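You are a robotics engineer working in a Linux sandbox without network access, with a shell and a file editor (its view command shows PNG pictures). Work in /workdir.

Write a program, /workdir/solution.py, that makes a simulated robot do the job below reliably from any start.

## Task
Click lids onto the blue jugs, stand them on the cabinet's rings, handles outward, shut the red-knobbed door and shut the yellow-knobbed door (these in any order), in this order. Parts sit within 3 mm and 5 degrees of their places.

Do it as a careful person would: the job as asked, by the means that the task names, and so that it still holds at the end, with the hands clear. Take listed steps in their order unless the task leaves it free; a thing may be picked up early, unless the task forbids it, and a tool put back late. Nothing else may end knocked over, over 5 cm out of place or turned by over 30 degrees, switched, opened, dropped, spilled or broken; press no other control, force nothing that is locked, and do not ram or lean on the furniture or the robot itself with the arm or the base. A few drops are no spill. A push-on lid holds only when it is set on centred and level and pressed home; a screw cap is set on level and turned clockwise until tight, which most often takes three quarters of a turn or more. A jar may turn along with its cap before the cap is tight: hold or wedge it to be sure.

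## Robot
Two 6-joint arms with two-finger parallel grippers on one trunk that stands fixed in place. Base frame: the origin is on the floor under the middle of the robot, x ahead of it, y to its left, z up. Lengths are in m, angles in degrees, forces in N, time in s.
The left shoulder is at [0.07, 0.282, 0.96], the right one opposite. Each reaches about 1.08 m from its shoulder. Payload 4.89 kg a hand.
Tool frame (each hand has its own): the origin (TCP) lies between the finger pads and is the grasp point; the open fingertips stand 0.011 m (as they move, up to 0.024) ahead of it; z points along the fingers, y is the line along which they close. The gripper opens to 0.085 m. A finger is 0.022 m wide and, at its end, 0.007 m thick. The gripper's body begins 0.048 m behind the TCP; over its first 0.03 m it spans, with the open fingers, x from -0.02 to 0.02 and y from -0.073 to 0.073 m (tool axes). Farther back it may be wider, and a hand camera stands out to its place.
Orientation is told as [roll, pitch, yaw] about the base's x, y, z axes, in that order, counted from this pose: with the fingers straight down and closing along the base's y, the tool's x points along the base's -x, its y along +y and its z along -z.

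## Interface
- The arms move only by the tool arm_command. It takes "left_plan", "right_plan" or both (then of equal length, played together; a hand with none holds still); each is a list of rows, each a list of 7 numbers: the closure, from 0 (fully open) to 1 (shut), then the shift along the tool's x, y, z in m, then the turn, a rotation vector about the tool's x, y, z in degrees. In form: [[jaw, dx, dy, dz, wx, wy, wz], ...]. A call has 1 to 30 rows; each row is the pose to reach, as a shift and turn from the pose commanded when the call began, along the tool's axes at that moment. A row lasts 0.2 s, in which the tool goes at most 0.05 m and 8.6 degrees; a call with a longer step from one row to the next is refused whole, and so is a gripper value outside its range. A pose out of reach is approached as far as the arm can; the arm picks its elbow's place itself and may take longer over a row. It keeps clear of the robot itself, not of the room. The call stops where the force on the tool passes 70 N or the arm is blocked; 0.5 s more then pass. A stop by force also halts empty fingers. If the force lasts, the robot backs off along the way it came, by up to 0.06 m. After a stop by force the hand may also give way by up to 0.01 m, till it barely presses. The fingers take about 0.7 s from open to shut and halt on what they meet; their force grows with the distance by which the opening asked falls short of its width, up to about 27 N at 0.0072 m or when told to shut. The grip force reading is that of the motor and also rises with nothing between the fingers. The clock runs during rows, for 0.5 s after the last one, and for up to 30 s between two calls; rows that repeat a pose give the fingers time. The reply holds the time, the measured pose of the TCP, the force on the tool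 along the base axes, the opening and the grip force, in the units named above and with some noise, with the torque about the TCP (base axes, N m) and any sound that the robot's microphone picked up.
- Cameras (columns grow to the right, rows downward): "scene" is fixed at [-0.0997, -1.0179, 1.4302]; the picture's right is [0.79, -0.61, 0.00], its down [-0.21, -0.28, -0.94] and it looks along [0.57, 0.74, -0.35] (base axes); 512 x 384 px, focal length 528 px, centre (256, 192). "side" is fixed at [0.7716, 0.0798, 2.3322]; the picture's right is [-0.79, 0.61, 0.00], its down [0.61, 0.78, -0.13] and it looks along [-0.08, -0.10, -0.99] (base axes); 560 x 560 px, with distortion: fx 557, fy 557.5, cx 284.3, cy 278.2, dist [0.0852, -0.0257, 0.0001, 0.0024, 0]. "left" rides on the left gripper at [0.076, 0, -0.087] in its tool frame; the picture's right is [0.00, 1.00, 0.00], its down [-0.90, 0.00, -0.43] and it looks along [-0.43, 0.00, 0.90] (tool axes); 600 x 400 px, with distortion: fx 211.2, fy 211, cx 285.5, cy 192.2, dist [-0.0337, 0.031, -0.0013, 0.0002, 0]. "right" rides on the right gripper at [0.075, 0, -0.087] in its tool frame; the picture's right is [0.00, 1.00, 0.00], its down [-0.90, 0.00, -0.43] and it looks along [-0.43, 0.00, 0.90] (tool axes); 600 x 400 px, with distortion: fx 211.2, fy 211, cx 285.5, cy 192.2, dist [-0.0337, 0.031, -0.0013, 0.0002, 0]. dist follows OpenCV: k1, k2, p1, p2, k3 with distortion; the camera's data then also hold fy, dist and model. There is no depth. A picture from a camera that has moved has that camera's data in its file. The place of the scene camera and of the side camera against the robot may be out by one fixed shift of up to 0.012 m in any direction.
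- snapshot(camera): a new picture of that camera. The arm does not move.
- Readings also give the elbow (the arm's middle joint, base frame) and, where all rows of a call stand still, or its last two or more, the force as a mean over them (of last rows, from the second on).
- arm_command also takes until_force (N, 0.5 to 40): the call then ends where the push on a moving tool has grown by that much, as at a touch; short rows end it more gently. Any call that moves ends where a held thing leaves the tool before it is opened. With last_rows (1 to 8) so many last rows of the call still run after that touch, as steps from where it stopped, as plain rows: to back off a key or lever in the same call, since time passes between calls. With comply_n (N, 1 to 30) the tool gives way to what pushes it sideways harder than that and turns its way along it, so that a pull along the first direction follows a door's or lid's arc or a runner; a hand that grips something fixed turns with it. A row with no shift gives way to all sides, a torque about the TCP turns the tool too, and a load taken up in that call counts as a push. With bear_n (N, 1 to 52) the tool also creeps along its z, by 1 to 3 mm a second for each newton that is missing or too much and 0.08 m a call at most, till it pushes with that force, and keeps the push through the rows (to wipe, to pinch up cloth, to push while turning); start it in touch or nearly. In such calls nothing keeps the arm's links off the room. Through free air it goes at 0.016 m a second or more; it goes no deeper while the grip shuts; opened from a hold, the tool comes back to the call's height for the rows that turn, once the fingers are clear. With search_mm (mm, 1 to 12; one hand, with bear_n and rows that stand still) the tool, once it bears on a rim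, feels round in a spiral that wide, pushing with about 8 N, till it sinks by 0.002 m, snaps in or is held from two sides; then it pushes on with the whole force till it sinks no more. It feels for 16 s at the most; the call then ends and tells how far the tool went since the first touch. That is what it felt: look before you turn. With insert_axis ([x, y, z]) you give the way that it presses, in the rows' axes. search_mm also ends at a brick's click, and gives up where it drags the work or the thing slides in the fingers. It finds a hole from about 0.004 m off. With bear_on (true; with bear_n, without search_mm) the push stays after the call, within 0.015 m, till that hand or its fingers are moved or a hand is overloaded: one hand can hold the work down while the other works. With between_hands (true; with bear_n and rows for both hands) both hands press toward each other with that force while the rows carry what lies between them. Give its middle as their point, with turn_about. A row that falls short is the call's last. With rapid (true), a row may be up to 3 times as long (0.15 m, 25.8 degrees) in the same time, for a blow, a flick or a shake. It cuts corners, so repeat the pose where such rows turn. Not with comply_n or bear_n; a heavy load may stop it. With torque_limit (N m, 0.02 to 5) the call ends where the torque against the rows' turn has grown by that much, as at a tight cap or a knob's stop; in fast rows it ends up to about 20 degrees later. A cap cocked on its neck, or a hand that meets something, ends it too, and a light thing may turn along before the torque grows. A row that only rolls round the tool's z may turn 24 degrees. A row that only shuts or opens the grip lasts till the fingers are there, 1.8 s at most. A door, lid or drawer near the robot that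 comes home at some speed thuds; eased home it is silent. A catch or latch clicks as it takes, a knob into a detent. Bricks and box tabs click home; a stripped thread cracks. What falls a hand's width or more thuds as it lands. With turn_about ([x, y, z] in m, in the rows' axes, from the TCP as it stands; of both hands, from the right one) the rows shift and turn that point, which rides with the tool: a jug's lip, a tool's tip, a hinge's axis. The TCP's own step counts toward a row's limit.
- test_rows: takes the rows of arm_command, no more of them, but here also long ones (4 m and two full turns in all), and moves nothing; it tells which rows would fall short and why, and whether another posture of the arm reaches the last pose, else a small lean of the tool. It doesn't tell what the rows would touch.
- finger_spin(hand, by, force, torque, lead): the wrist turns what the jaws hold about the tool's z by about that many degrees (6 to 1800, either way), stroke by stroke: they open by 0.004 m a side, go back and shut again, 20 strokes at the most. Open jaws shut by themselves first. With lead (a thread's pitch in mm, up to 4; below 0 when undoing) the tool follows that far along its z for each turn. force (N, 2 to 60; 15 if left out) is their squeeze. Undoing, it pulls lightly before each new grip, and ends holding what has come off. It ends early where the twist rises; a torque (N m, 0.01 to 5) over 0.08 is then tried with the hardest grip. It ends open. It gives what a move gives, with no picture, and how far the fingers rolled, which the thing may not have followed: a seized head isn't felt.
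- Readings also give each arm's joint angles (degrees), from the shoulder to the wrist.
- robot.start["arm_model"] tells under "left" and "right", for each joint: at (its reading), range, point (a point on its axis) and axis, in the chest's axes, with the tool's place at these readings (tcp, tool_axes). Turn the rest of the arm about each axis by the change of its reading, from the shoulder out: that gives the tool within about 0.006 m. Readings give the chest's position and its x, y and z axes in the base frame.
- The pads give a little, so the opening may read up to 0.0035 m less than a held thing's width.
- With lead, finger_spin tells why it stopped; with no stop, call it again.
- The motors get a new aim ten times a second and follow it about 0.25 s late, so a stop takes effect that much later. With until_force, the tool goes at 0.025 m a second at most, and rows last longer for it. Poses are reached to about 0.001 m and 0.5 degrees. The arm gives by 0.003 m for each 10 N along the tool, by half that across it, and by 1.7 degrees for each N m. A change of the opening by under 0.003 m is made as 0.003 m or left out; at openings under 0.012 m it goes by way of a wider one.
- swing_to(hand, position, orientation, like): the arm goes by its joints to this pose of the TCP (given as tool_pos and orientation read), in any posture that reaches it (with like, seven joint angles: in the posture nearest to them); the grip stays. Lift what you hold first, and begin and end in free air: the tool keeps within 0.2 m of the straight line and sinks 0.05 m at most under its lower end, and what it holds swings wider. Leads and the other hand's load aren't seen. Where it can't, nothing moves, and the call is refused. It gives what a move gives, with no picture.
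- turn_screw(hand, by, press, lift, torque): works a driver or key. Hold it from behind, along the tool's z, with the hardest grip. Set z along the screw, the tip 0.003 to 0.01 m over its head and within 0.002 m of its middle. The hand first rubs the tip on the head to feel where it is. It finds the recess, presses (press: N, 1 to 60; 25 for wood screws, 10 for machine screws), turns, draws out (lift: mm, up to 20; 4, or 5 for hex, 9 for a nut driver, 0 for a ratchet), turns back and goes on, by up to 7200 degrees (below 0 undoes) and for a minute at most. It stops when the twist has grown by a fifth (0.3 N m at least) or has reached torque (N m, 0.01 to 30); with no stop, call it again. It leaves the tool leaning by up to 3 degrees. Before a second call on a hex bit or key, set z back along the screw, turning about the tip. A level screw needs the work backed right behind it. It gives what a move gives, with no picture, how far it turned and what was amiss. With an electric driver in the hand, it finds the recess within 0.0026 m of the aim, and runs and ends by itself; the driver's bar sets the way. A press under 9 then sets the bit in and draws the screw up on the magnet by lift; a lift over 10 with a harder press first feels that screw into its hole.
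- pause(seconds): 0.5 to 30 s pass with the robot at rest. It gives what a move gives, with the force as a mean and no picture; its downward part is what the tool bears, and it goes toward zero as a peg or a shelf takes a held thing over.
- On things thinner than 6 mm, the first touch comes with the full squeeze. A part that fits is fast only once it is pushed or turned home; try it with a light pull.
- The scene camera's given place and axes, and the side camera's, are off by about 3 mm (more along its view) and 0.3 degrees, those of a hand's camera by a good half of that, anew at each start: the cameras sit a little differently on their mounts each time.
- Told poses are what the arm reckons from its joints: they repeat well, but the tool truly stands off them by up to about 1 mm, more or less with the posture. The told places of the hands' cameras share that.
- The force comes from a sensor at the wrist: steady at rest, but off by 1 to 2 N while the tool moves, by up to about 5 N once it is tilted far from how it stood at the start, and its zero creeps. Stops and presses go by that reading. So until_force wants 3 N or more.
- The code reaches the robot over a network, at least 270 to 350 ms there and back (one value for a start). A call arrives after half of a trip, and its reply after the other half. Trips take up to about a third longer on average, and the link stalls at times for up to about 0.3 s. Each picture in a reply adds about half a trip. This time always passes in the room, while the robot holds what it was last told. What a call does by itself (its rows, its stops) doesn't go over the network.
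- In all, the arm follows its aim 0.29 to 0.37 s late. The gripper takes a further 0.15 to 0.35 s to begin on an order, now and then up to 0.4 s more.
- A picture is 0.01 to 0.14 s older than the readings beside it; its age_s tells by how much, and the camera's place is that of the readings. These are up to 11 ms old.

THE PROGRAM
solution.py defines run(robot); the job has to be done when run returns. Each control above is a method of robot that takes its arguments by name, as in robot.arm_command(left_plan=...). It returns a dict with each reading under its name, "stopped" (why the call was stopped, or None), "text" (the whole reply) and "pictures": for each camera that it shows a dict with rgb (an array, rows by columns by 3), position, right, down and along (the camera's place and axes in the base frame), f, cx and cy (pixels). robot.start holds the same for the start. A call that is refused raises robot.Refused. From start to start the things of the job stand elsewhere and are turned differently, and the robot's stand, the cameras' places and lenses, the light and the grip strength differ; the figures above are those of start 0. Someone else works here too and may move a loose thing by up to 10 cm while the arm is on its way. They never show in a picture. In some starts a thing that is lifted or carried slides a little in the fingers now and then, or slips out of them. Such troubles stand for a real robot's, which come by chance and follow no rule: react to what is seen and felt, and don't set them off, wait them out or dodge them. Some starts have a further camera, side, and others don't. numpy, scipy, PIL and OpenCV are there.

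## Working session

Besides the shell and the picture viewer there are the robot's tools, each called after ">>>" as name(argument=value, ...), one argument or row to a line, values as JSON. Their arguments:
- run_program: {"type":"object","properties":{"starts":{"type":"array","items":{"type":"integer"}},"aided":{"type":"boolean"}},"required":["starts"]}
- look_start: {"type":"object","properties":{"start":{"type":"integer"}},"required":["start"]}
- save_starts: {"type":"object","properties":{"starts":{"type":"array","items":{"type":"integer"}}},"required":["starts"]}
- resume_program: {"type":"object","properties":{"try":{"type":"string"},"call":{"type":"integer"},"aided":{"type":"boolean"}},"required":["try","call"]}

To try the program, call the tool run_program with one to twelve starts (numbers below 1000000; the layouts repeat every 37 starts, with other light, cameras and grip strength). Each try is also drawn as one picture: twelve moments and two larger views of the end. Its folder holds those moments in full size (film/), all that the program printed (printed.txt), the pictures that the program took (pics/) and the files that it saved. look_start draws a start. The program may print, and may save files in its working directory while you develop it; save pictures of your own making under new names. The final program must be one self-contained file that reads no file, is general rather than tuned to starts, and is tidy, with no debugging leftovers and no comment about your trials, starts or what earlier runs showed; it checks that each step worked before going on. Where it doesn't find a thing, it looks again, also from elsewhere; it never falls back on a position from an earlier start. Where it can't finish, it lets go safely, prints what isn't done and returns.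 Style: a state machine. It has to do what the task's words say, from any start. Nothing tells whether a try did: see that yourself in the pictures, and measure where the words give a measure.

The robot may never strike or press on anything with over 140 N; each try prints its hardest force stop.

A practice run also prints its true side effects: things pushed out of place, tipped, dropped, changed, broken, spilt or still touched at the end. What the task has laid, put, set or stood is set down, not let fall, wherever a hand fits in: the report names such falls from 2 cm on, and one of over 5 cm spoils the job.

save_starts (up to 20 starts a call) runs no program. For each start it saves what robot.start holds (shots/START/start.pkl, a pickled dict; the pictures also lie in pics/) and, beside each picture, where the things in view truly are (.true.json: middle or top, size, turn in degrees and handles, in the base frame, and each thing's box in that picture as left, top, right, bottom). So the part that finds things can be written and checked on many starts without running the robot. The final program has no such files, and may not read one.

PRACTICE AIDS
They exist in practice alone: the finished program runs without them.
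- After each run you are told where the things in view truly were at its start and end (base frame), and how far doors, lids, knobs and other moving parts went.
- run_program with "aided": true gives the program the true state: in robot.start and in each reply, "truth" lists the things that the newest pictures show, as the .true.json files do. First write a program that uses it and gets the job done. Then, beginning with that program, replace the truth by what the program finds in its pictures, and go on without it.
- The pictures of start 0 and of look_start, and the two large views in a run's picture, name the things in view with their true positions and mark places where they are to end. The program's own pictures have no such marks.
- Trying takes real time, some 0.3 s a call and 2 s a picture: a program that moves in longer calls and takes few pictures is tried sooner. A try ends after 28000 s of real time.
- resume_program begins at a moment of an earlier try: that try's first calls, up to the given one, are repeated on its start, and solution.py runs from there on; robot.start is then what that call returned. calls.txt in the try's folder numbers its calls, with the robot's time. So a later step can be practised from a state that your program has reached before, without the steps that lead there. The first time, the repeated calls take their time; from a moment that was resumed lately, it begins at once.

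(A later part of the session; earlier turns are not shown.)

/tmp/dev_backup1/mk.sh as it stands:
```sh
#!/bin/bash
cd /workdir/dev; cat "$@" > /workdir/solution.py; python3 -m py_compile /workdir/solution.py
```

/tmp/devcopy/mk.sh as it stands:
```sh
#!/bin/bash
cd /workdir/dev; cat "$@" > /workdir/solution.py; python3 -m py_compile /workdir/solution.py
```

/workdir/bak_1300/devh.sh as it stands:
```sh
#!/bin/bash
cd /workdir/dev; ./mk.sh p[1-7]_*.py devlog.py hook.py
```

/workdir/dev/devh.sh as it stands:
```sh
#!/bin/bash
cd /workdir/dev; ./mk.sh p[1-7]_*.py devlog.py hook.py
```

```bash
cd /workdir/dev; for r in 032_start44 033_start47; do grep -v "door \(red\|yellow\)\|  Jug \|stock from" ../runs/$r/log.txt | cut -c1-170; done
```

```text
 find_cabinet #1 t=0 real=4 
 survey #8 t=192 real=13 
  (stock took 21s)
     Lid [-125.7 -116.4    0. ]    merit 1.08  err [ 0.1  0.3 -0.9]  dyaw 0 tilt 0/0
     Lid [ 123.  -146.2    0. ]    merit 0.99  err [ 0.1 -0.5 -0.9]  dyaw 2 tilt 0/0
     Lid [-273.7    1.8   44.7]    merit 0.91 tumbled err [ 0.5  0.2 -2.2]  dyaw -86 tilt 180/179
  (stock took 21s)
     Lid [-125.7 -116.4    0. ]    merit 1.08  err [ 0.1  0.3 -0.9]  dyaw 0 tilt 0/0
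     Lid [ 123.  -146.2    0. ]    merit 0.99  err [ 0.1 -0.5 -0.9]  dyaw 2 tilt 0/0
     Lid [-273.4    2.1   45.9]    merit 0.88 tumbled err [ 0.1  0.7 -1. ]  dyaw -78 tilt 180/177
    cabinet seen off [ 0.  0. -0.]
 choose #47 t=306 real=128 
APPROACH #47 t=306 real=131 left Lid wall 27>5 (-0.27,0.00)>(-0.49,0.01) lie c11.5
    locate #51 Lid n1 sup 0.94/0.94 cnt 103 moved [ 0.  -0.1  0.9] 1.0deg err [ 0.3  0.7 -0.1]  dyaw -79 tilt 180/178
    locate #53 Lid n2 sup 0.94/0.96 cnt 116 moved [-0.3 -0.1  0.5] 0.5deg err [0.2 0.5 0.3]  dyaw -79 tilt 180/178
 take #54 t=348 real=151 
    locate #56 Lid n1 sup 0.95/0.95 cnt 115 moved [ 0.1 -0.1  0. ] 0.9deg err [0.5 0.4 0.4]  dyaw -78 tilt 180/179
    held #59 Lid sup 0.88 cnt 87 w 0.0052 Fz -0.5 moved [-0.6  1.7  1.6] 1.1deg err [ 0.8  0.2 -0.1]  dyaw -80 tilt 176/179
 carry #59 t=356 real=158 
    held #63 Lid sup 0.85 cnt 85 w 0.0052 Fz -0.1 moved [0.5 0.5 0.6] 0.8deg err [ 1.  -0.1  0.4]  dyaw -85 tilt 149/150
 set_down #63 t=366 real=169 
      #65 l stop='touch' F=[-0.4  0.4  0.2] w=0.0052 [] 
    feel left 7.8
    lowered to 1.0
 recover #67 t=376 real=176 
 survey #69 t=382 real=178 
  (stock took 24s)
     Lid [-124.8 -116.5    0. ] kept   merit 1.04  err [ 0.6 -0.4 -0.9]  dyaw 0 tilt 0/0
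     Lid [ 122.8 -146.2    0. ]    merit 1.02  err [-0.1 -0.3 -0.9]  dyaw 2 tilt 0/0
     Lid [-474.6    3.8   31.6]    merit 0.84 tumbled err [-3.3  1.5 -0.7]  dyaw 77 tilt 153/152
  (stock took 26s)
     Lid [-124.8 -116.5    0. ] kept   merit 1.04  err [ 0.6 -0.4 -0.9]  dyaw 0 tilt 0/0
     Lid [ 122.8 -146.2    0. ]    merit 1.02  err [-0.1 -0.3 -0.9]  dyaw 2 tilt 0/0
     Lid [-483.4    3.1   29.2]    merit 0.85 tumbled err [ 0.5  0.2 -2.9]  dyaw -22 tilt 153/152
    cabinet seen off [ 0.1 -0.1  0.1]
 choose #94 t=460 real=276 
APPROACH #94 t=460 real=278 right Lid wall 8>5 (-0.48,0.00)>(-0.49,0.01) lie c10.4
    locate #100 Lid n1 sup 0.74/0.74 cnt 101 moved [ 0.5 -0.1 -0.3] 1.1deg err [ 0.9  0.3 -3.2]  dyaw -21 tilt 153/152
    locate #102 Lid n2 sup 0.79/0.85 cnt 120 moved [-0.1  0.2  0.7] 0.8deg err [ 0.8  0.3 -2.5]  dyaw -22 tilt 153/152
 take #103 t=510 real=302 
    locate #105 Lid n1 sup 0.82/0.82 cnt 116 moved [ 0.2  0.2 -0.2] 0.4deg err [ 0.9  0.4 -2.8]  dyaw -22 tilt 153/152
    held #108 Lid sup 0.80 cnt 89 w 0.0056 Fz -1.1 moved [-1.4  2.9  2.4] 1.6deg err [ 1.6  0.8 -1.8]  dyaw -22 tilt 155/152
 carry #108 t=518 real=309 
    held #110 Lid sup 0.87 cnt 87 w 0.0056 Fz -1.5 moved [1.8 0.9 2.2] 8.6deg err [ 0.6  0.9 -1.6]  dyaw -16 tilt 152/157
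 set_down #110 t=521 real=312 
      #114 r stop='touch' F=[ 0.7  0.6 -0.5] w=0.0056 [] 
    feel left 7.8
    lowered to 0.9
 recover #116 t=534 real=321 
 survey #121 t=548 real=329 
  (stock took 26s)
     Lid [-124.7 -116.6    0. ] kept   merit 1.07  err [ 0.5 -0.5 -0.9]  dyaw 0 tilt 0/0
     Lid [ 122.8 -146.1    0. ] kept   merit 1.01  err [-0.  -0.1 -0.9]  dyaw 2 tilt 0/0
     Lid [-483.7    7.9   30.8]    merit 0.85 tumbled err [ 0.4 -0.1 -0.4]  dyaw -35 tilt 153/147
  (stock took 28s)
     Lid [-124.7 -116.6    0. ] kept   merit 1.07  err [ 0.6 -0.5 -0.9]  dyaw 0 tilt 0/0
     Lid [ 122.8 -146.1    0. ] kept   merit 1.01  err [-0.  -0.1 -0.9]  dyaw 2 tilt 0/0
     Lid [-483.8    9.4   29.4]    merit 0.86 tumbled err [ 0.5  0.2 -2.5]  dyaw -30 tilt 153/151
    cabinet seen off [ 0.2 -0.2  0. ]
 choose #146 t=628 real=427 
APPROACH #146 t=628 real=431 left Lid edge 67>52 (-0.48,0.01)>(-0.49,0.01) lie c4.8
    locate #149 Lid n1 sup 0.98/0.98 cnt 97 moved [ 0.6 -0.2  1.2] 3.2deg err [ 0.8  0.7 -1.2]  dyaw -27 tilt 153/150
    locate #151 Lid n2 sup 0.85/0.80 cnt 106 moved [0.2 0.2 1.4] 2.1deg err [ 0.5  0.9 -0.1]  dyaw -25 tilt 153/152
 take #152 t=670 real=451 
    locate #154 Lid n1 sup 0.76/0.76 cnt 138 moved [-0.6  0.3  1.2] 3.3deg err [-0.1  0.5  1. ]  dyaw -28 tilt 153/153
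    held #157 Lid sup 0.62 cnt 88 w 0.0236 Fz -0.5 moved [-1.8  0.3  3.6] 5.5deg err [-0.9 -0.5  3.1]  dyaw -25 tilt 152/155
 carry #157 t=678 real=458 
    held #161 Lid sup 0.50 cnt 90 w 0.0236 Fz 0.2 moved [-0.4 -0.2 -0.2] 1.1deg err [-0.   2.6 -3.8]  dyaw 23 tilt 32/38
 set_down #161 t=694 real=476 
    lowered to -7.0
 recover #167 t=708 real=486 
 survey #169 t=718 real=491 
  (stock took 26s)
     Lid [-124.7 -116.9    0. ] kept   merit 1.05  err [ 0.4 -0.7 -0.9]  dyaw 0 tilt 0/0
     Lid [ 122.7 -146.1    0. ]    merit 1.00  err [-0.1 -0.1 -0.9]  dyaw 5 tilt 0/0
     Lid [-485.6    4.4  -12. ]    merit 0.85  err [-0.5  0.  -0.9]  dyaw 2 tilt 0/0
    cabinet seen off [ 0.3 -0.2  0.1]
ALL UPRIGHT
END {'move': 3, 'refuge': 0} real=544
 find_cabinet #1 t=0 real=4 
 survey #8 t=341 real=15 
  (stock took 27s)
     Lid [ 125.6 -115.6    0. ]    merit 1.01  err [ 1.1  0.  -1.1]  dyaw 1 tilt 0/0
     Lid [-283.7  -13.6  147.7]    merit 0.93 tumbled err [ 1.1  0.2 -0.9]  dyaw -2 tilt 49/48
     Lid [190.  -16.6 256.3]    merit 0.67 tumbled err [-0.7 -0.3  0.3]  dyaw -1 tilt 0/1
  (stock took 28s)
     Lid [ 125.6 -115.6    0. ]    merit 1.01  err [ 1.1  0.  -1.1]  dyaw 1 tilt 0/0
     Lid [-283.8  -13.3  147.1]    merit 1.00 tumbled err [ 0.7  0.1 -1.8]  dyaw -2 tilt 49/49
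     Lid [189.6 -16.3 256.2]    merit 0.80 tumbled err [-1.   0.3  0.2]  dyaw -1 tilt 0/2
    cabinet seen off [ 0.1  0.  -0. ]
 choose #52 t=474 real=152 
APPROACH #52 t=474 real=157 right Lid tab 34>15 (-0.28,-0.01)>(-0.11,-0.09)  c2.2
    locate #56 Lid n1 sup 0.76/0.75 cnt 85 moved [ 1.7 -0.3 -0.4] 2.0deg err [ 2.3 -0.7 -2. ]  dyaw 0 tilt 49/48
    locate #59 Lid n2 sup 0.79/0.92 cnt 123 moved [ 1.3 -1.   4. ] 1.7deg err [ 3.6 -1.4  1.8]  dyaw -1 tilt 49/49
 take #60 t=522 real=178 
    locate #62 Lid n1 sup 0.94/0.93 cnt 127 moved [-0.5 -0.   0. ] 1.4deg err [ 3.2 -1.5  1.9]  dyaw -0 tilt 49/49
    held #65 Lid sup 0.69 cnt 126 w 0.0125 Fz -3.7 moved [ 0.1 -2.3  1.2] 2.4deg err [ 1.7 -1.2  2. ]  dyaw -1 tilt 41/50
 carry #65 t=530 real=185 
    held #69 Lid sup 0.74 cnt 125 w 0.0122 Fz 1.1 moved [-1.6  2.5 -0.1] 4.8deg err [ 0.3 -1.  -0.8]  dyaw -0 tilt 8/5
 set_down #69 t=543 real=200 
      #72 r stop='touch' F=[ 0.5 -0.1  1.1] w=0.0122 [] 
    feel left 10.2
    lowered to 3.2
    locate #75 Lid n1 sup 0.88/0.88 cnt 153 moved [0.9 0.5 0. ] 0.0deg err [ 1.3 -0.4 -1.1]  dyaw 1 tilt 0/0
 choose #75 t=554 real=207 
APPROACH #75 t=554 real=211 right Lid tab 15>15 (0.19,-0.02)>(0.37,-0.12)  c2.1
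    locate #78 Lid n1 sup 0.86/0.90 cnt 92 moved [ 0.9 -0.9 -2.2] 1.3deg err [ 0.3 -0.7 -2.1]  dyaw -0 tilt 0/1
    locate #80 Lid n2 sup 0.87/0.88 cnt 119 moved [-0.1  0.7 -0.4] 1.4deg err [ 0.4 -0.5 -2.4]  dyaw -1 tilt 0/1
 take #81 t=569 real=219 
    locate #83 Lid n1 sup 0.84/0.84 cnt 125 moved [-0.2  0.5  0.8] 1.4deg err [ 0.1  0.  -1.6]  dyaw -3 tilt 0/1
    held #86 Lid sup 0.80 cnt 127 w 0.0122 Fz -0.4 moved [0.6 0.3 0.9] 0.7deg err [-0.2  0.6 -1.5]  dyaw -0 tilt 0/1
 carry #86 t=577 real=226 
    held #90 Lid sup 0.91 cnt 129 w 0.0122 Fz -0.4 moved [-0.6 -1.2 -5.4] 0.7deg err [-0.  -0.8 -0.1]  dyaw -0 tilt 1/1
 set_down #90 t=587 real=234 
      #93 r stop='touch' F=[-0.3 -0.3  0.4] w=0.0122 [] 
    feel left 8.1
    lowered to 1.1
    locate #96 Lid n1 sup 0.89/0.89 cnt 153 moved [1.2 0.4 0. ] 0.0deg err [ 0.4 -1.1 -1.1]  dyaw -0 tilt 0/0
ALL UPRIGHT
END {'move': 2} real=243
```

```bash
cd /workdir/dev; sed -i "s/^SALT = 0; KINDS = .*/SALT = 1; KINDS = ['jug']/" hook.py; ./devh.sh; mkdir -p /workdir/bak_1525; cp p[1-7]_*.py /workdir/bak_1525/
```

```text
(no output)
```

>>> run_program(
  starts=[400,401,402,403,404,405,406,407,408,409,410,411],
  aided=true,
)

```text
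start 400: the program ran to its end; ended at 913 s after 346 calls; force stops 0; side effects: none; picture: runs/034_start400/film.png
truly, at the start (base frame, m): small blue jug middle [0.525, 0.184, 0.796], turned -135.0 degrees; small blue jug middle [0.368, 0.14, 0.796], turned -128.0 degrees; small blue jug middle [0.914, -0.459, 0.796], turned -40.0 degrees; blue lid middle [0.539, -0.083, 0.745], turned -75.0 degrees; blue lid middle [0.634, -0.159, 0.745], turned -49.0 degrees; blue lid middle [0.716, -0.26, 0.745], turned 5.0 degrees; red-knobbed door middle [0.491, 0.009, 0.851], turned to 112.0 degrees (shut 0.0, open 120.0); yellow-knobbed door middle [0.808, -0.308, 0.851], turned to 112.0 degrees (shut 0.0, open 120.0); jug cabinet middle [0.765, -0.034, 0.849], turned -45.0 degrees
truly, at the end (base frame, m): small blue jug middle [0.764, -0.035, 0.806], turned -46.0 degrees; small blue jug middle [0.684, 0.044, 0.806], turned -46.0 degrees; small blue jug middle [0.842, -0.114, 0.806], turned -46.0 degrees; blue lid middle [0.697, 0.056, 0.883], turned 12.0 degrees; blue lid middle [0.776, -0.023, 0.883], turned 39.0 degrees; blue lid middle [0.855, -0.102, 0.883], turned 5.0 degrees; red-knobbed door middle [0.64, -0.031, 0.851], turned to 0.0 degrees (shut 0.0, open 120.0); yellow-knobbed door middle [0.768, -0.159, 0.851], turned to -0.0 degrees (shut 0.0, open 120.0)
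truly, parts that move: red-knobbed door turns from 0 (shut) to 120 (open) degrees: 112 at the start, 0 to 112.8 on the way, 0 at the end; yellow-knobbed door turns from 0 (shut) to 120 (open) degrees: 112 at the start, 0 to 112 on the way, -0 at the end; left glass door turns from 0 (shut) to 95 (open) degrees: 0 at the start, 0 to 0 on the way, 0 at the end; teal gift box left front ear turns from 90 (shut) to 0 (open) degrees: 0 at the start, 0 to 0 on the way, 0 at the end; teal gift box left outer wall turns from 90 (shut) to 0 (open) degrees: 0 at the start, 0 to 0 on the way, 0 at the end; teal gift box left wall top turns from 90 (shut) to 0 (open) degrees: 0 at the start, 0 to 0 on the way, 0 at the end; teal gift box left inner wall turns from 90 (shut) to 0 (open) degrees: 0 at the start, 0 to 0 on the way, 0 at the end; teal gift box front wall turns from 90 (shut) to 0 (open) degrees: 0 at the start, 0 to 0 on the way, 0 at the end
carry: forced drop

start 401: the program ran to its end; ended at 1067 s after 369 calls; force stops 0; side effects: none; picture: runs/034_start401/film.png
truly, at the start (base frame, m): small blue jug middle [0.522, 0.435, 0.796], turned 36.0 degrees; small blue jug middle [0.414, 0.251, 0.796], turned 92.0 degrees; small blue jug middle [1.044, -0.184, 0.796], turned 166.0 degrees; blue lid middle [0.574, 0.093, 0.745], turned -75.0 degrees; blue lid middle [0.663, 0.005, 0.745], turned -35.0 degrees; blue lid middle [0.751, -0.083, 0.745], turned 5.0 degrees; red-knobbed door middle [0.526, 0.186, 0.851], turned to 112.0 degrees (shut 0.0, open 120.0); yellow-knobbed door middle [0.843, -0.131, 0.851], turned to 112.0 degrees (shut 0.0, open 120.0)
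truly, at the end (base frame, m): small blue jug middle [0.469, 0.479, 0.784], turned 44.0 degrees; small blue jug middle [0.456, 0.311, 0.796], turned 106.0 degrees; small blue jug middle [0.96, -0.201, 0.796], turned -164.0 degrees; blue lid middle [0.965, -0.218, 0.873], turned -69.0 degrees; blue lid middle [0.439, 0.306, 0.873], turned -15.0 degrees; blue lid middle [0.797, -0.06, 0.745], turned 5.0 degrees; red-knobbed door middle [0.526, 0.186, 0.851], turned to 112.0 degrees (shut 0.0, open 120.0); yellow-knobbed door middle [0.843, -0.131, 0.851], turned to 112.0 degrees (shut 0.0, open 120.0)
truly, parts that move: red-knobbed door turns from 0 (shut) to 120 (open) degrees: 112 at the start, 112 to 112 on the way, 112 at the end; yellow-knobbed door turns from 0 (shut) to 120 (open) degrees: 112 at the start, 112 to 112 on the way, 112 at the end; left glass door turns from 0 (shut) to 95 (open) degrees: 0 at the start, 0 to 0 on the way, 0 at the end; teal gift box left front ear turns from 90 (shut) to 0 (open) degrees: 0 at the start, 0 to 0 on the way, 0 at the end; teal gift box left outer wall turns from 90 (shut) to 0 (open) degrees: 0 at the start, 0 to 0 on the way, 0 at the end; teal gift box left wall top turns from 90 (shut) to 0 (open) degrees: 0 at the start, 0 to 0 on the way, 0 at the end; teal gift box left inner wall turns from 90 (shut) to 0 (open) degrees: 0 at the start, 0 to 0 on the way, 0 at the end; teal gift box front wall turns from 90 (shut) to 0 (open) degrees: 0 at the start, 0 to 0 on the way, 0 at the end
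carry: the lid has slipped out of the fingers
approach: a lid is not where it was
carry: the lid has slipped out of the fingers
choose: no move is left that would help
choose: no move is left that would help
choose: no move is left that would help
Not done: 1 of 3 jugs without a lid.
Not done: 3 of 3 jugs not on a ring.
Not done: the red-knobbed door is not shut.
Not done: the yellow-knobbed door is not shut.

start 402: the program ran to its end; ended at 1316 s after 420 calls; force stops 0; side effects: none; picture: runs/034_start402/film.png
truly, at the start (base frame, m): small blue jug middle [0.852, 0.494, 0.775], turned 179.0 degrees; small blue jug middle [0.7, 0.489, 0.744], turned -176.0 degrees; small blue jug middle [0.79, -0.459, 0.796], turned -82.0 degrees; blue lid middle [0.719, 0.054, 0.745], turned -176.0 degrees; blue lid middle [0.672, -0.065, 0.745], turned -80.0 degrees; blue lid middle [0.672, -0.19, 0.745], turned -40.0 degrees; red-knobbed door middle [0.703, 0.159, 0.851], turned to 112.0 degrees (shut 0.0, open 120.0); yellow-knobbed door middle [0.703, -0.289, 0.851], turned to 112.0 degrees (shut 0.0, open 120.0)
truly, at the end (base frame, m): small blue jug middle [0.165, 0.373, 0.034], turned -66.0 degrees; small blue jug middle [0.865, -0.065, 0.806], turned -90.0 degrees; small blue jug middle [0.866, -0.177, 0.806], turned -89.0 degrees; blue lid middle [0.703, 0.046, 0.745], turned 89.0 degrees; blue lid middle [0.884, -0.177, 0.883], turned -96.0 degrees; blue lid middle [0.883, -0.065, 0.883], turned 0.0 degrees; red-knobbed door middle [0.706, 0.163, 0.851], turned to 114.9 degrees (shut 0.0, open 120.0); yellow-knobbed door middle [0.703, -0.289, 0.851], turned to 112.0 degrees (shut 0.0, open 120.0)
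truly, parts that move: red-knobbed door turns from 0 (shut) to 120 (open) degrees: 112 at the start, 112 to 114.9 on the way, 114.9 at the end; yellow-knobbed door turns from 0 (shut) to 120 (open) degrees: 112 at the start, 112 to 112 on the way, 112 at the end; left glass door turns from 0 (shut) to 95 (open) degrees: 0 at the start, 0 to 0 on the way, 0 at the end; teal gift box back wall turns from 90 (shut) to 0 (open) degrees: 0 at the start, 0 to 0 on the way, 0 at the end; teal gift box left outer wall turns from 90 (shut) to 0 (open) degrees: 0 at the start, 0 to 0 on the way, 0 at the end; teal gift box left wall top turns from 90 (shut) to 0 (open) degrees: 0 at the start, 0 to 0 on the way, 0 at the end; teal gift box left inner wall turns from 90 (shut) to 0 (open) degrees: 0 at the start, 0 to 0 on the way, 0 at the end; teal gift box left back ear turns from 90 (shut) to 0 (open) degrees: 0 at the start, 0 to 0 on the way, 0 at the end
carry: forced drop
choose: no move is left that would help
Not done: 1 of 3 jugs without a lid.
Not done: 1 of 3 jugs not on a ring.
Not done: the red-knobbed door is not shut.
Not done: the yellow-knobbed door is not shut.

start 403: the program ran to its end; ended at 1040 s after 412 calls; force stops 0; side effects: none; picture: runs/034_start403/film.png
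truly, at the start (base frame, m): small blue jug middle [0.58, 0.319, 0.796], turned -65.0 degrees; small blue jug middle [0.433, 0.208, 0.796], turned -65.0 degrees; small blue jug middle [0.956, -0.22, 0.796], turned -54.0 degrees; blue lid middle [0.574, 0.023, 0.745], turned -75.0 degrees; blue lid middle [0.663, -0.066, 0.745], turned -35.0 degrees; blue lid middle [0.751, -0.154, 0.745], turned 5.0 degrees; red-knobbed door middle [0.526, 0.115, 0.851], turned to 112.0 degrees (shut 0.0, open 120.0); yellow-knobbed door middle [0.843, -0.202, 0.851], turned to 112.0 degrees (shut 0.0, open 120.0); jug cabinet middle [0.8, 0.072, 0.849], turned -45.0 degrees
truly, at the end (base frame, m): small blue jug middle [0.879, -0.008, 0.806], turned -45.0 degrees; small blue jug middle [0.72, 0.149, 0.806], turned -45.0 degrees; small blue jug middle [0.799, 0.07, 0.806], turned -46.0 degrees; blue lid middle [0.732, 0.162, 0.883], turned -50.0 degrees; blue lid middle [0.891, 0.005, 0.883], turned -9.0 degrees; blue lid middle [0.812, 0.083, 0.883], turned 138.0 degrees; red-knobbed door middle [0.675, 0.076, 0.851], turned to 0.0 degrees (shut 0.0, open 120.0); yellow-knobbed door middle [0.804, -0.053, 0.851], turned to -0.0 degrees (shut 0.0, open 120.0)
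truly, parts that move: red-knobbed door turns from 0 (shut) to 120 (open) degrees: 112 at the start, 0 to 112 on the way, 0 at the end; yellow-knobbed door turns from 0 (shut) to 120 (open) degrees: 112 at the start, 0 to 112 on the way, -0 at the end; left glass door turns from 0 (shut) to 95 (open) degrees: 0 at the start, 0 to 0 on the way, 0 at the end; teal gift box left outer wall turns from 90 (shut) to 0 (open) degrees: 0 at the start, 0 to 0 on the way, 0 at the end; teal gift box left back ear turns from 90 (shut) to 0 (open) degrees: 0 at the start, 0 to 0 on the way, 0 at the end; teal gift box back wall turns from 90 (shut) to 0 (open) degrees: 0 at the start, 0 to 0 on the way, 0 at the end; teal gift box right outer wall turns from 90 (shut) to 0 (open) degrees: 0 at the start, 0 to 0 on the way, 0 at the end; teal gift box right inner wall turns from 90 (shut) to 0 (open) degrees: 0 at the start, 0 to 0 on the way, 0 at the end
carry: forced drop
carry: the load has swung too far in the fingers

start 404: the program ran to its end; ended at 895 s after 323 calls; force stops 0; side effects: none; picture: runs/034_start404/film.png
truly, at the start (base frame, m): small blue jug middle [0.889, 0.208, 0.796], turned -58.0 degrees; small blue jug middle [0.778, 0.481, 0.744], turned 163.0 degrees; small blue jug middle [0.796, -0.417, 0.796], turned 152.0 degrees; blue lid middle [0.672, 0.06, 0.745], turned -120.0 degrees; blue lid middle [0.672, -0.065, 0.745], turned -80.0 degrees; blue lid middle [0.635, -0.196, 0.745], turned 100.0 degrees; red-knobbed door middle [0.703, 0.159, 0.851], turned to 112.0 degrees (shut 0.0, open 120.0); yellow-knobbed door middle [0.703, -0.289, 0.851], turned to 112.0 degrees (shut 0.0, open 120.0); jug cabinet middle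 [0.866, -0.065, 0.849], turned -90.0 degrees
truly, at the end (base frame, m): small blue jug middle [0.852, 0.244, 0.796], turned -120.0 degrees; small blue jug middle [0.744, 0.433, 0.784], turned 119.0 degrees; small blue jug middle [0.79, -0.421, 0.796], turned -151.0 degrees; blue lid middle [0.725, 0.078, 0.745], turned -120.0 degrees; blue lid middle [0.867, 0.235, 0.873], turned -153.0 degrees; blue lid middle [0.799, -0.436, 0.873], turned 167.0 degrees; red-knobbed door middle [0.703, 0.159, 0.851], turned to 112.0 degrees (shut 0.0, open 120.0); yellow-knobbed door middle [0.703, -0.289, 0.851], turned to 112.0 degrees (shut 0.0, open 120.0)
truly, parts that move: red-knobbed door turns from 0 (shut) to 120 (open) degrees: 112 at the start, 112 to 112 on the way, 112 at the end; yellow-knobbed door turns from 0 (shut) to 120 (open) degrees: 112 at the start, 112 to 112 on the way, 112 at the end; left glass door turns from 0 (shut) to 95 (open) degrees: 0 at the start, 0 to 0 on the way, 0 at the end; teal gift box right outer wall turns from 90 (shut) to 0 (open) degrees: 0 at the start, 0 to 0 on the way, 0 at the end; teal gift box front wall turns from 90 (shut) to 0 (open) degrees: 0 at the start, 0 to 0 on the way, 0 at the end; teal gift box right back ear turns from 90 (shut) to 0 (open) degrees: 0 at the start, 0 to 0 on the way, 0 at the end; teal gift box back wall turns from 90 (shut) to 0 (open) degrees: 0 at the start, 0 to 0 on the way, 0 at the end; kitchen scale tare button slides from 0 (shut) to 2 (open) mm: -0 at the start, -0 to -0 on the way, -0 at the end
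approach: a lid is not where it was
choose: no move is left that would help
choose: no move is left that would help
choose: no move is left that would help
Not done: 1 of 3 jugs without a lid.
Not done: 3 of 3 jugs not on a ring.
Not done: the red-knobbed door is not shut.
Not done: the yellow-knobbed door is not shut.

start 405: the program ran to its end; ended at 1207 s after 467 calls; force stops 0; side effects: none; picture: runs/034_start405/film.png
truly, at the start (base frame, m): small blue jug middle [0.517, 0.283, 0.796], turned -148.0 degrees; small blue jug middle [0.313, 0.101, 0.796], turned 62.0 degrees; small blue jug middle [0.966, -0.39, 0.796], turned 68.0 degrees; blue lid middle [0.541, -0.093, 0.745], turned -110.0 degrees; blue lid middle [0.554, 0.124, 0.745], turned -52.0 degrees; blue lid middle [0.617, -0.213, 0.745], turned -81.0 degrees; red-knobbed door middle [0.491, 0.009, 0.851], turned to 112.0 degrees (shut 0.0, open 120.0); yellow-knobbed door middle [0.808, -0.308, 0.851], turned to 112.0 degrees (shut 0.0, open 120.0); jug cabinet middle [0.765, -0.034, 0.849], turned -45.0 degrees
truly, at the end (base frame, m): small blue jug middle [0.683, 0.044, 0.806], turned -46.0 degrees; small blue jug middle [0.843, -0.114, 0.806], turned -45.0 degrees; small blue jug middle [0.763, -0.036, 0.806], turned -46.0 degrees; blue lid middle [0.696, 0.056, 0.883], turned -7.0 degrees; blue lid middle [0.856, -0.102, 0.883], turned -170.0 degrees; blue lid middle [0.776, -0.023, 0.883], turned 157.0 degrees; red-knobbed door middle [0.64, -0.031, 0.851], turned to 0.0 degrees (shut 0.0, open 120.0); yellow-knobbed door middle [0.768, -0.159, 0.851], turned to -0.0 degrees (shut 0.0, open 120.0)
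truly, parts that move: red-knobbed door turns from 0 (shut) to 120 (open) degrees: 112 at the start, 0 to 112 on the way, 0 at the end; yellow-knobbed door turns from 0 (shut) to 120 (open) degrees: 112 at the start, 0 to 112 on the way, -0 at the end; left glass door turns from 0 (shut) to 95 (open) degrees: 0 at the start, 0 to 0 on the way, 0 at the end; teal gift box left front ear turns from 90 (shut) to 0 (open) degrees: 0 at the start, 0 to 0 on the way, 0 at the end; teal gift box left outer wall turns from 90 (shut) to 0 (open) degrees: 0 at the start, 0 to 0 on the way, 0 at the end; teal gift box left wall top turns from 90 (shut) to 0 (open) degrees: 0 at the start, 0 to 0 on the way, 0 at the end; teal gift box left inner wall turns from 90 (shut) to 0 (open) degrees: 0 at the start, 0 to 0 on the way, 0 at the end; teal gift box front wall turns from 90 (shut) to 0 (open) degrees: 0 at the start, 0 to 0 on the way, 0 at the end
approach: a lid is not where it was
carry: forced drop

start 406: the program ran to its end; ended at 1019 s after 400 calls; force stops 0; side effects: none; picture: runs/034_start406/film.png
truly, at the start (base frame, m): small blue jug middle [0.481, 0.19, 0.796], turned 156.0 degrees; small blue jug middle [0.348, 0.072, 0.796], turned 174.0 degrees; small blue jug middle [0.954, -0.365, 0.796], turned -36.0 degrees; blue lid middle [0.559, -0.136, 0.745], turned -30.0 degrees; blue lid middle [0.672, -0.191, 0.745], turned 128.0 degrees; blue lid middle [0.772, -0.278, 0.745], turned 55.0 degrees; red-knobbed door middle [0.526, -0.026, 0.851], turned to 112.0 degrees (shut 0.0, open 120.0); yellow-knobbed door middle [0.843, -0.343, 0.851], turned to 112.0 degrees (shut 0.0, open 120.0); jug cabinet middle [0.8, -0.069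, 0.849], turned -45.0 degrees
truly, at the end (base frame, m): small blue jug middle [0.878, -0.15, 0.806], turned -46.0 degrees; small blue jug middle [0.719, 0.008, 0.806], turned -46.0 degrees; small blue jug middle [0.798, -0.07, 0.806], turned -46.0 degrees; blue lid middle [0.891, -0.137, 0.883], turned 128.0 degrees; blue lid middle [0.732, 0.021, 0.883], turned -90.0 degrees; blue lid middle [0.811, -0.058, 0.883], turned 120.0 degrees; red-knobbed door middle [0.675, -0.066, 0.851], turned to 0.0 degrees (shut 0.0, open 120.0); yellow-knobbed door middle [0.804, -0.194, 0.851], turned to -0.0 degrees (shut 0.0, open 120.0)
truly, parts that move: red-knobbed door turns from 0 (shut) to 120 (open) degrees: 112 at the start, 0 to 112 on the way, 0 at the end; yellow-knobbed door turns from 0 (shut) to 120 (open) degrees: 112 at the start, 0 to 112 on the way, -0 at the end; left glass door turns from 0 (shut) to 95 (open) degrees: 0 at the start, 0 to 0 on the way, 0 at the end; teal gift box left front ear turns from 90 (shut) to 0 (open) degrees: 0 at the start, 0 to 0 on the way, 0 at the end; teal gift box left outer wall turns from 90 (shut) to 0 (open) degrees: 0 at the start, 0 to 0 on the way, 0 at the end; teal gift box left wall top turns from 90 (shut) to 0 (open) degrees: 0 at the start, 0 to 0 on the way, 0 at the end; teal gift box left inner wall turns from 90 (shut) to 0 (open) degrees: 0 at the start, 0 to 0 on the way, 0 at the end; teal gift box front wall turns from 90 (shut) to 0 (open) degrees: 0 at the start, 0 to 0 on the way, 0 at the end
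take: a lid is not where it was
carry: forced drop

start 407: the program ran to its end; ended at 1519 s after 463 calls; force stops 0; side effects: none; picture: runs/034_start407/film.png
truly, at the start (base frame, m): small blue jug middle [0.615, 0.367, 0.796], turned -101.0 degrees; small blue jug middle [0.433, 0.279, 0.796], turned -65.0 degrees; small blue jug middle [1.103, -0.334, 0.744], turned 49.0 degrees; blue lid middle [0.574, 0.093, 0.745], turned -75.0 degrees; blue lid middle [0.663, 0.005, 0.745], turned -35.0 degrees; blue lid middle [0.751, -0.083, 0.745], turned 5.0 degrees; red-knobbed door middle [0.526, 0.186, 0.851], turned to 112.0 degrees (shut 0.0, open 120.0); yellow-knobbed door middle [0.843, -0.131, 0.851], turned to 112.0 degrees (shut 0.0, open 120.0); jug cabinet middle [0.8, 0.143, 0.849], turned -45.0 degrees
truly, at the end (base frame, m): small blue jug middle [0.384, 0.058, 0.034], turned 4.0 degrees; small blue jug middle [0.72, 0.22, 0.806], turned -45.0 degrees; small blue jug middle [0.8, 0.141, 0.806], turned -45.0 degrees; blue lid middle [0.732, 0.232, 0.883], turned -50.0 degrees; blue lid middle [0.36, -0.017, 0.047], turned 147.0 degrees; blue lid middle [0.812, 0.153, 0.883], turned 29.0 degrees; red-knobbed door middle [0.526, 0.186, 0.851], turned to 112.0 degrees (shut 0.0, open 120.0); yellow-knobbed door middle [0.843, -0.131, 0.851], turned to 112.0 degrees (shut 0.0, open 120.0)
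truly, parts that move: red-knobbed door turns from 0 (shut) to 120 (open) degrees: 112 at the start, 112 to 112 on the way, 112 at the end; yellow-knobbed door turns from 0 (shut) to 120 (open) degrees: 112 at the start, 112 to 112 on the way, 112 at the end; left glass door turns from 0 (shut) to 95 (open) degrees: 0 at the start, 0 to 0 on the way, 0 at the end; teal gift box left front ear turns from 90 (shut) to 0 (open) degrees: 0 at the start, 0 to 0 on the way, 0 at the end; teal gift box left outer wall turns from 90 (shut) to 0 (open) degrees: 0 at the start, 0 to 0 on the way, 0 at the end; teal gift box left wall top turns from 90 (shut) to 0 (open) degrees: 0 at the start, 0 to 0 on the way, 0 at the end; teal gift box left inner wall turns from 90 (shut) to 0 (open) degrees: 0 at the start, 0 to 0 on the way, 0 at the end; teal gift box front wall turns from 90 (shut) to 0 (open) degrees: 0 at the start, 0 to 0 on the way, 0 at the end
carry: forced drop
choose: no move is left that would help
choose: no move is left that would help
Not done: 1 of 3 jugs not on a ring.
Not done: the red-knobbed door is not shut.
Not done: the yellow-knobbed door is not shut.

start 408: the program ran to its end; ended at 1552 s after 523 calls; force stops 0; side effects: none; picture: runs/034_start408/film.png
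truly, at the start (base frame, m): small blue jug middle [0.616, 0.329, 0.796], turned -151.0 degrees; small blue jug middle [0.487, 0.227, 0.796], turned 12.0 degrees; small blue jug middle [1.085, -0.301, 0.796], turned 131.0 degrees; blue lid middle [0.61, -0.013, 0.745], turned -75.0 degrees; blue lid middle [0.698, -0.101, 0.745], turned -35.0 degrees; blue lid middle [0.786, -0.189, 0.745], turned 5.0 degrees; red-knobbed door middle [0.562, 0.08, 0.851], turned to 112.0 degrees (shut 0.0, open 120.0); yellow-knobbed door middle [0.879, -0.237, 0.851], turned to 112.0 degrees (shut 0.0, open 120.0); jug cabinet middle [0.835, 0.037, 0.849], turned -45.0 degrees
truly, at the end (base frame, m): small blue jug middle [0.62, -0.607, 0.034], turned -67.0 degrees; small blue jug middle [0.754, 0.114, 0.806], turned -46.0 degrees; small blue jug middle [0.834, 0.035, 0.806], turned -44.0 degrees; blue lid middle [0.767, 0.127, 0.883], turned -127.0 degrees; blue lid middle [0.542, -0.609, 0.047], turned 104.0 degrees; blue lid middle [0.846, 0.048, 0.883], turned -100.0 degrees; red-knobbed door middle [0.562, 0.08, 0.851], turned to 112.3 degrees (shut 0.0, open 120.0); yellow-knobbed door middle [0.879, -0.237, 0.851], turned to 112.0 degrees (shut 0.0, open 120.0)
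truly, parts that move: red-knobbed door turns from 0 (shut) to 120 (open) degrees: 112 at the start, 112 to 112.3 on the way, 112.3 at the end; yellow-knobbed door turns from 0 (shut) to 120 (open) degrees: 112 at the start, 112 to 112 on the way, 112 at the end; teal gift box left front ear turns from 90 (shut) to 0 (open) degrees: 0 at the start, 0 to 0 on the way, 0 at the end; teal gift box left outer wall turns from 90 (shut) to 0 (open) degrees: 0 at the start, 0 to 0 on the way, 0 at the end; teal gift box left wall top turns from 90 (shut) to 0 (open) degrees: 0 at the start, 0 to 0 on the way, 0 at the end; teal gift box left inner wall turns from 90 (shut) to 0 (open) degrees: 0 at the start, 0 to 0 on the way, 0 at the end; teal gift box front wall turns from 90 (shut) to 0 (open) degrees: 0 at the start, 0 to 0 on the way, 0 at the end; teal gift box right front ear turns from 90 (shut) to 0 (open) degrees: 0 at the start, 0 to 0 on the way, 0 at the end
carry: forced drop
take: the jug has shifted in the fingers and needs a new grip
choose: no move is left that would help
choose: no move is left that would help
Not done: 1 of 3 jugs without a lid.
Not done: 1 of 3 jugs not on a ring.
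Not done: the red-knobbed door is not shut.
Not done: the yellow-knobbed door is not shut.

start 409: the program ran to its end; ended at 1235 s after 451 calls; force stops 0; side effects: none; picture: runs/034_start409/film.png
truly, at the start (base frame, m): small blue jug middle [0.592, 0.366, 0.796], turned 121.0 degrees; small blue jug middle [0.413, 0.25, 0.796], turned 150.0 degrees; small blue jug middle [0.977, -0.262, 0.796], turned -25.0 degrees; blue lid middle [0.542, 0.062, 0.745], turned 128.0 degrees; blue lid middle [0.663, 0.005, 0.745], turned -35.0 degrees; blue lid middle [0.751, -0.083, 0.745], turned 5.0 degrees; red-knobbed door middle [0.526, 0.186, 0.851], turned to 112.0 degrees (shut 0.0, open 120.0); yellow-knobbed door middle [0.843, -0.131, 0.851], turned to 112.0 degrees (shut 0.0, open 120.0); jug cabinet middle [0.8, 0.142, 0.849], turned -45.0 degrees
truly, at the end (base frame, m): small blue jug middle [0.799, 0.142, 0.806], turned -46.0 degrees; small blue jug middle [0.719, 0.22, 0.806], turned -46.0 degrees; small blue jug middle [0.878, 0.063, 0.806], turned -46.0 degrees; blue lid middle [0.732, 0.233, 0.883], turned -106.0 degrees; blue lid middle [0.811, 0.154, 0.883], turned 164.0 degrees; blue lid middle [0.891, 0.075, 0.883], turned 69.0 degrees; red-knobbed door middle [0.675, 0.146, 0.851], turned to 0.0 degrees (shut 0.0, open 120.0); yellow-knobbed door middle [0.804, 0.018, 0.851], turned to -0.0 degrees (shut 0.0, open 120.0)
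truly, parts that move: red-knobbed door turns from 0 (shut) to 120 (open) degrees: 112 at the start, 0 to 112 on the way, 0 at the end; yellow-knobbed door turns from 0 (shut) to 120 (open) degrees: 112 at the start, 0 to 112 on the way, -0 at the end; left glass door turns from 0 (shut) to 95 (open) degrees: 0 at the start, 0 to 0 on the way, 0 at the end; teal gift box left front ear turns from 90 (shut) to 0 (open) degrees: 0 at the start, 0 to 0 on the way, 0 at the end; teal gift box left outer wall turns from 90 (shut) to 0 (open) degrees: 0 at the start, 0 to 0 on the way, 0 at the end; teal gift box left wall top turns from 90 (shut) to 0 (open) degrees: 0 at the start, 0 to 0 on the way, 0 at the end; teal gift box front wall turns from 90 (shut) to 0 (open) degrees: 0 at the start, 0 to 0 on the way, 0 at the end; teal gift box left inner wall turns from 90 (shut) to 0 (open) degrees: 0 at the start, 0 to 0 on the way, 0 at the end
carry: forced drop
carry: the load has swung too far in the fingers
take: the jug has shifted in the fingers and needs a new grip

start 410: the program ran to its end; ended at 1295 s after 472 calls; force stops 0; side effects: none; picture: runs/034_start410/film.png
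truly, at the start (base frame, m): small blue jug middle [0.683, 0.379, 0.796], turned -104.0 degrees; small blue jug middle [0.48, 0.23, 0.796], turned 160.0 degrees; small blue jug middle [1.071, -0.245, 0.796], turned -146.0 degrees; blue lid middle [0.645, 0.093, 0.745], turned -75.0 degrees; blue lid middle [0.733, 0.005, 0.745], turned -35.0 degrees; blue lid middle [0.793, -0.12, 0.745], turned -119.0 degrees; red-knobbed door middle [0.597, 0.186, 0.851], turned to 112.0 degrees (shut 0.0, open 120.0); yellow-knobbed door middle [0.914, -0.131, 0.851], turned to 112.0 degrees (shut 0.0, open 120.0)
truly, at the end (base frame, m): small blue jug middle [0.87, 0.141, 0.806], turned -45.0 degrees; small blue jug middle [0.79, 0.22, 0.806], turned -45.0 degrees; small blue jug middle [0.949, 0.062, 0.806], turned -45.0 degrees; blue lid middle [0.803, 0.233, 0.883], turned 45.0 degrees; blue lid middle [0.882, 0.154, 0.883], turned 30.0 degrees; blue lid middle [0.961, 0.075, 0.883], turned 100.0 degrees; red-knobbed door middle [0.746, 0.146, 0.851], turned to 0.0 degrees (shut 0.0, open 120.0); yellow-knobbed door middle [0.874, 0.018, 0.851], turned to -0.0 degrees (shut 0.0, open 120.0)
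truly, parts that move: red-knobbed door turns from 0 (shut) to 120 (open) degrees: 112 at the start, 0 to 112.1 on the way, 0 at the end; yellow-knobbed door turns from 0 (shut) to 120 (open) degrees: 112 at the start, 0 to 112 on the way, -0 at the end; teal gift box left front ear turns from 90 (shut) to 0 (open) degrees: 0 at the start, 0 to 0 on the way, 0 at the end; teal gift box left outer wall turns from 90 (shut) to 0 (open) degrees: 0 at the start, 0 to 0 on the way, 0 at the end; teal gift box left wall top turns from 90 (shut) to 0 (open) degrees: 0 at the start, 0 to 0 on the way, 0 at the end; teal gift box left inner wall turns from 90 (shut) to 0 (open) degrees: 0 at the start, 0 to 0 on the way, 0 at the end; teal gift box front wall turns from 90 (shut) to 0 (open) degrees: 0 at the start, 0 to 0 on the way, 0 at the end; teal gift box right front ear turns from 90 (shut) to 0 (open) degrees: 0 at the start, 0 to 0 on the way, 0 at the end
carry: forced drop
take: the fingers met something on their way in

start 411: the program ran to its end; ended at 1175 s after 417 calls; force stops 0; side effects: none; picture: runs/034_start411/film.png
truly, at the start (base frame, m): small blue jug middle [0.645, 0.304, 0.796], turned 167.0 degrees; small blue jug middle [0.421, 0.276, 0.796], turned -158.0 degrees; small blue jug middle [0.976, -0.251, 0.796], turned 49.0 degrees; blue lid middle [0.61, 0.058, 0.745], turned -75.0 degrees; blue lid middle [0.698, -0.03, 0.745], turned -35.0 degrees; blue lid middle [0.786, -0.119, 0.745], turned 5.0 degrees; red-knobbed door middle [0.562, 0.15, 0.851], turned to 112.0 degrees (shut 0.0, open 120.0); yellow-knobbed door middle [0.879, -0.166, 0.851], turned to 112.0 degrees (shut 0.0, open 120.0); jug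 cabinet middle [0.835, 0.107, 0.849], turned -45.0 degrees
truly, at the end (base frame, m): small blue jug middle [0.834, 0.106, 0.806], turned -46.0 degrees; small blue jug middle [0.754, 0.185, 0.806], turned -47.0 degrees; small blue jug middle [1.189, -0.157, 0.753], turned 59.0 degrees; blue lid middle [0.767, 0.197, 0.883], turned 43.0 degrees; blue lid middle [0.847, 0.118, 0.883], turned 57.0 degrees; blue lid middle [1.254, -0.202, 0.755], turned -111.0 degrees; red-knobbed door middle [0.562, 0.15, 0.851], turned to 112.0 degrees (shut 0.0, open 120.0); yellow-knobbed door middle [0.878, -0.166, 0.851], turned to 111.5 degrees (shut 0.0, open 120.0)
truly, parts that move: red-knobbed door turns from 0 (shut) to 120 (open) degrees: 112 at the start, 112 to 112 on the way, 112 at the end; yellow-knobbed door turns from 0 (shut) to 120 (open) degrees: 112 at the start, 111.5 to 112 on the way, 111.5 at the end; left glass door turns from 0 (shut) to 95 (open) degrees: 0 at the start, 0 to 0 on the way, 0 at the end; teal gift box left front ear turns from 90 (shut) to 0 (open) degrees: 0 at the start, 0 to 0 on the way, 0 at the end; teal gift box left outer wall turns from 90 (shut) to 0 (open) degrees: 0 at the start, 0 to 0 on the way, 0 at the end; teal gift box left wall top turns from 90 (shut) to 0 (open) degrees: 0 at the start, 0 to 0 on the way, 0 at the end; teal gift box left inner wall turns from 90 (shut) to 0 (open) degrees: 0 at the start, 0 to 0 on the way, 0 at the end; teal gift box front wall turns from 90 (shut) to 0 (open) degrees: 0 at the start, 0 to 0 on the way, 0 at the end
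carry: forced drop
choose: no move is left that would help
choose: no move is left that would help
choose: no move is left that would help
choose: no move is left that would help
choose: no move is left that would help
choose: no move is left that would help
choose: no move is left that would help
Not done: 1 of 3 jugs not on a ring.
Not done: the red-knobbed door is not shut.
Not done: the yellow-knobbed door is not shut.
```

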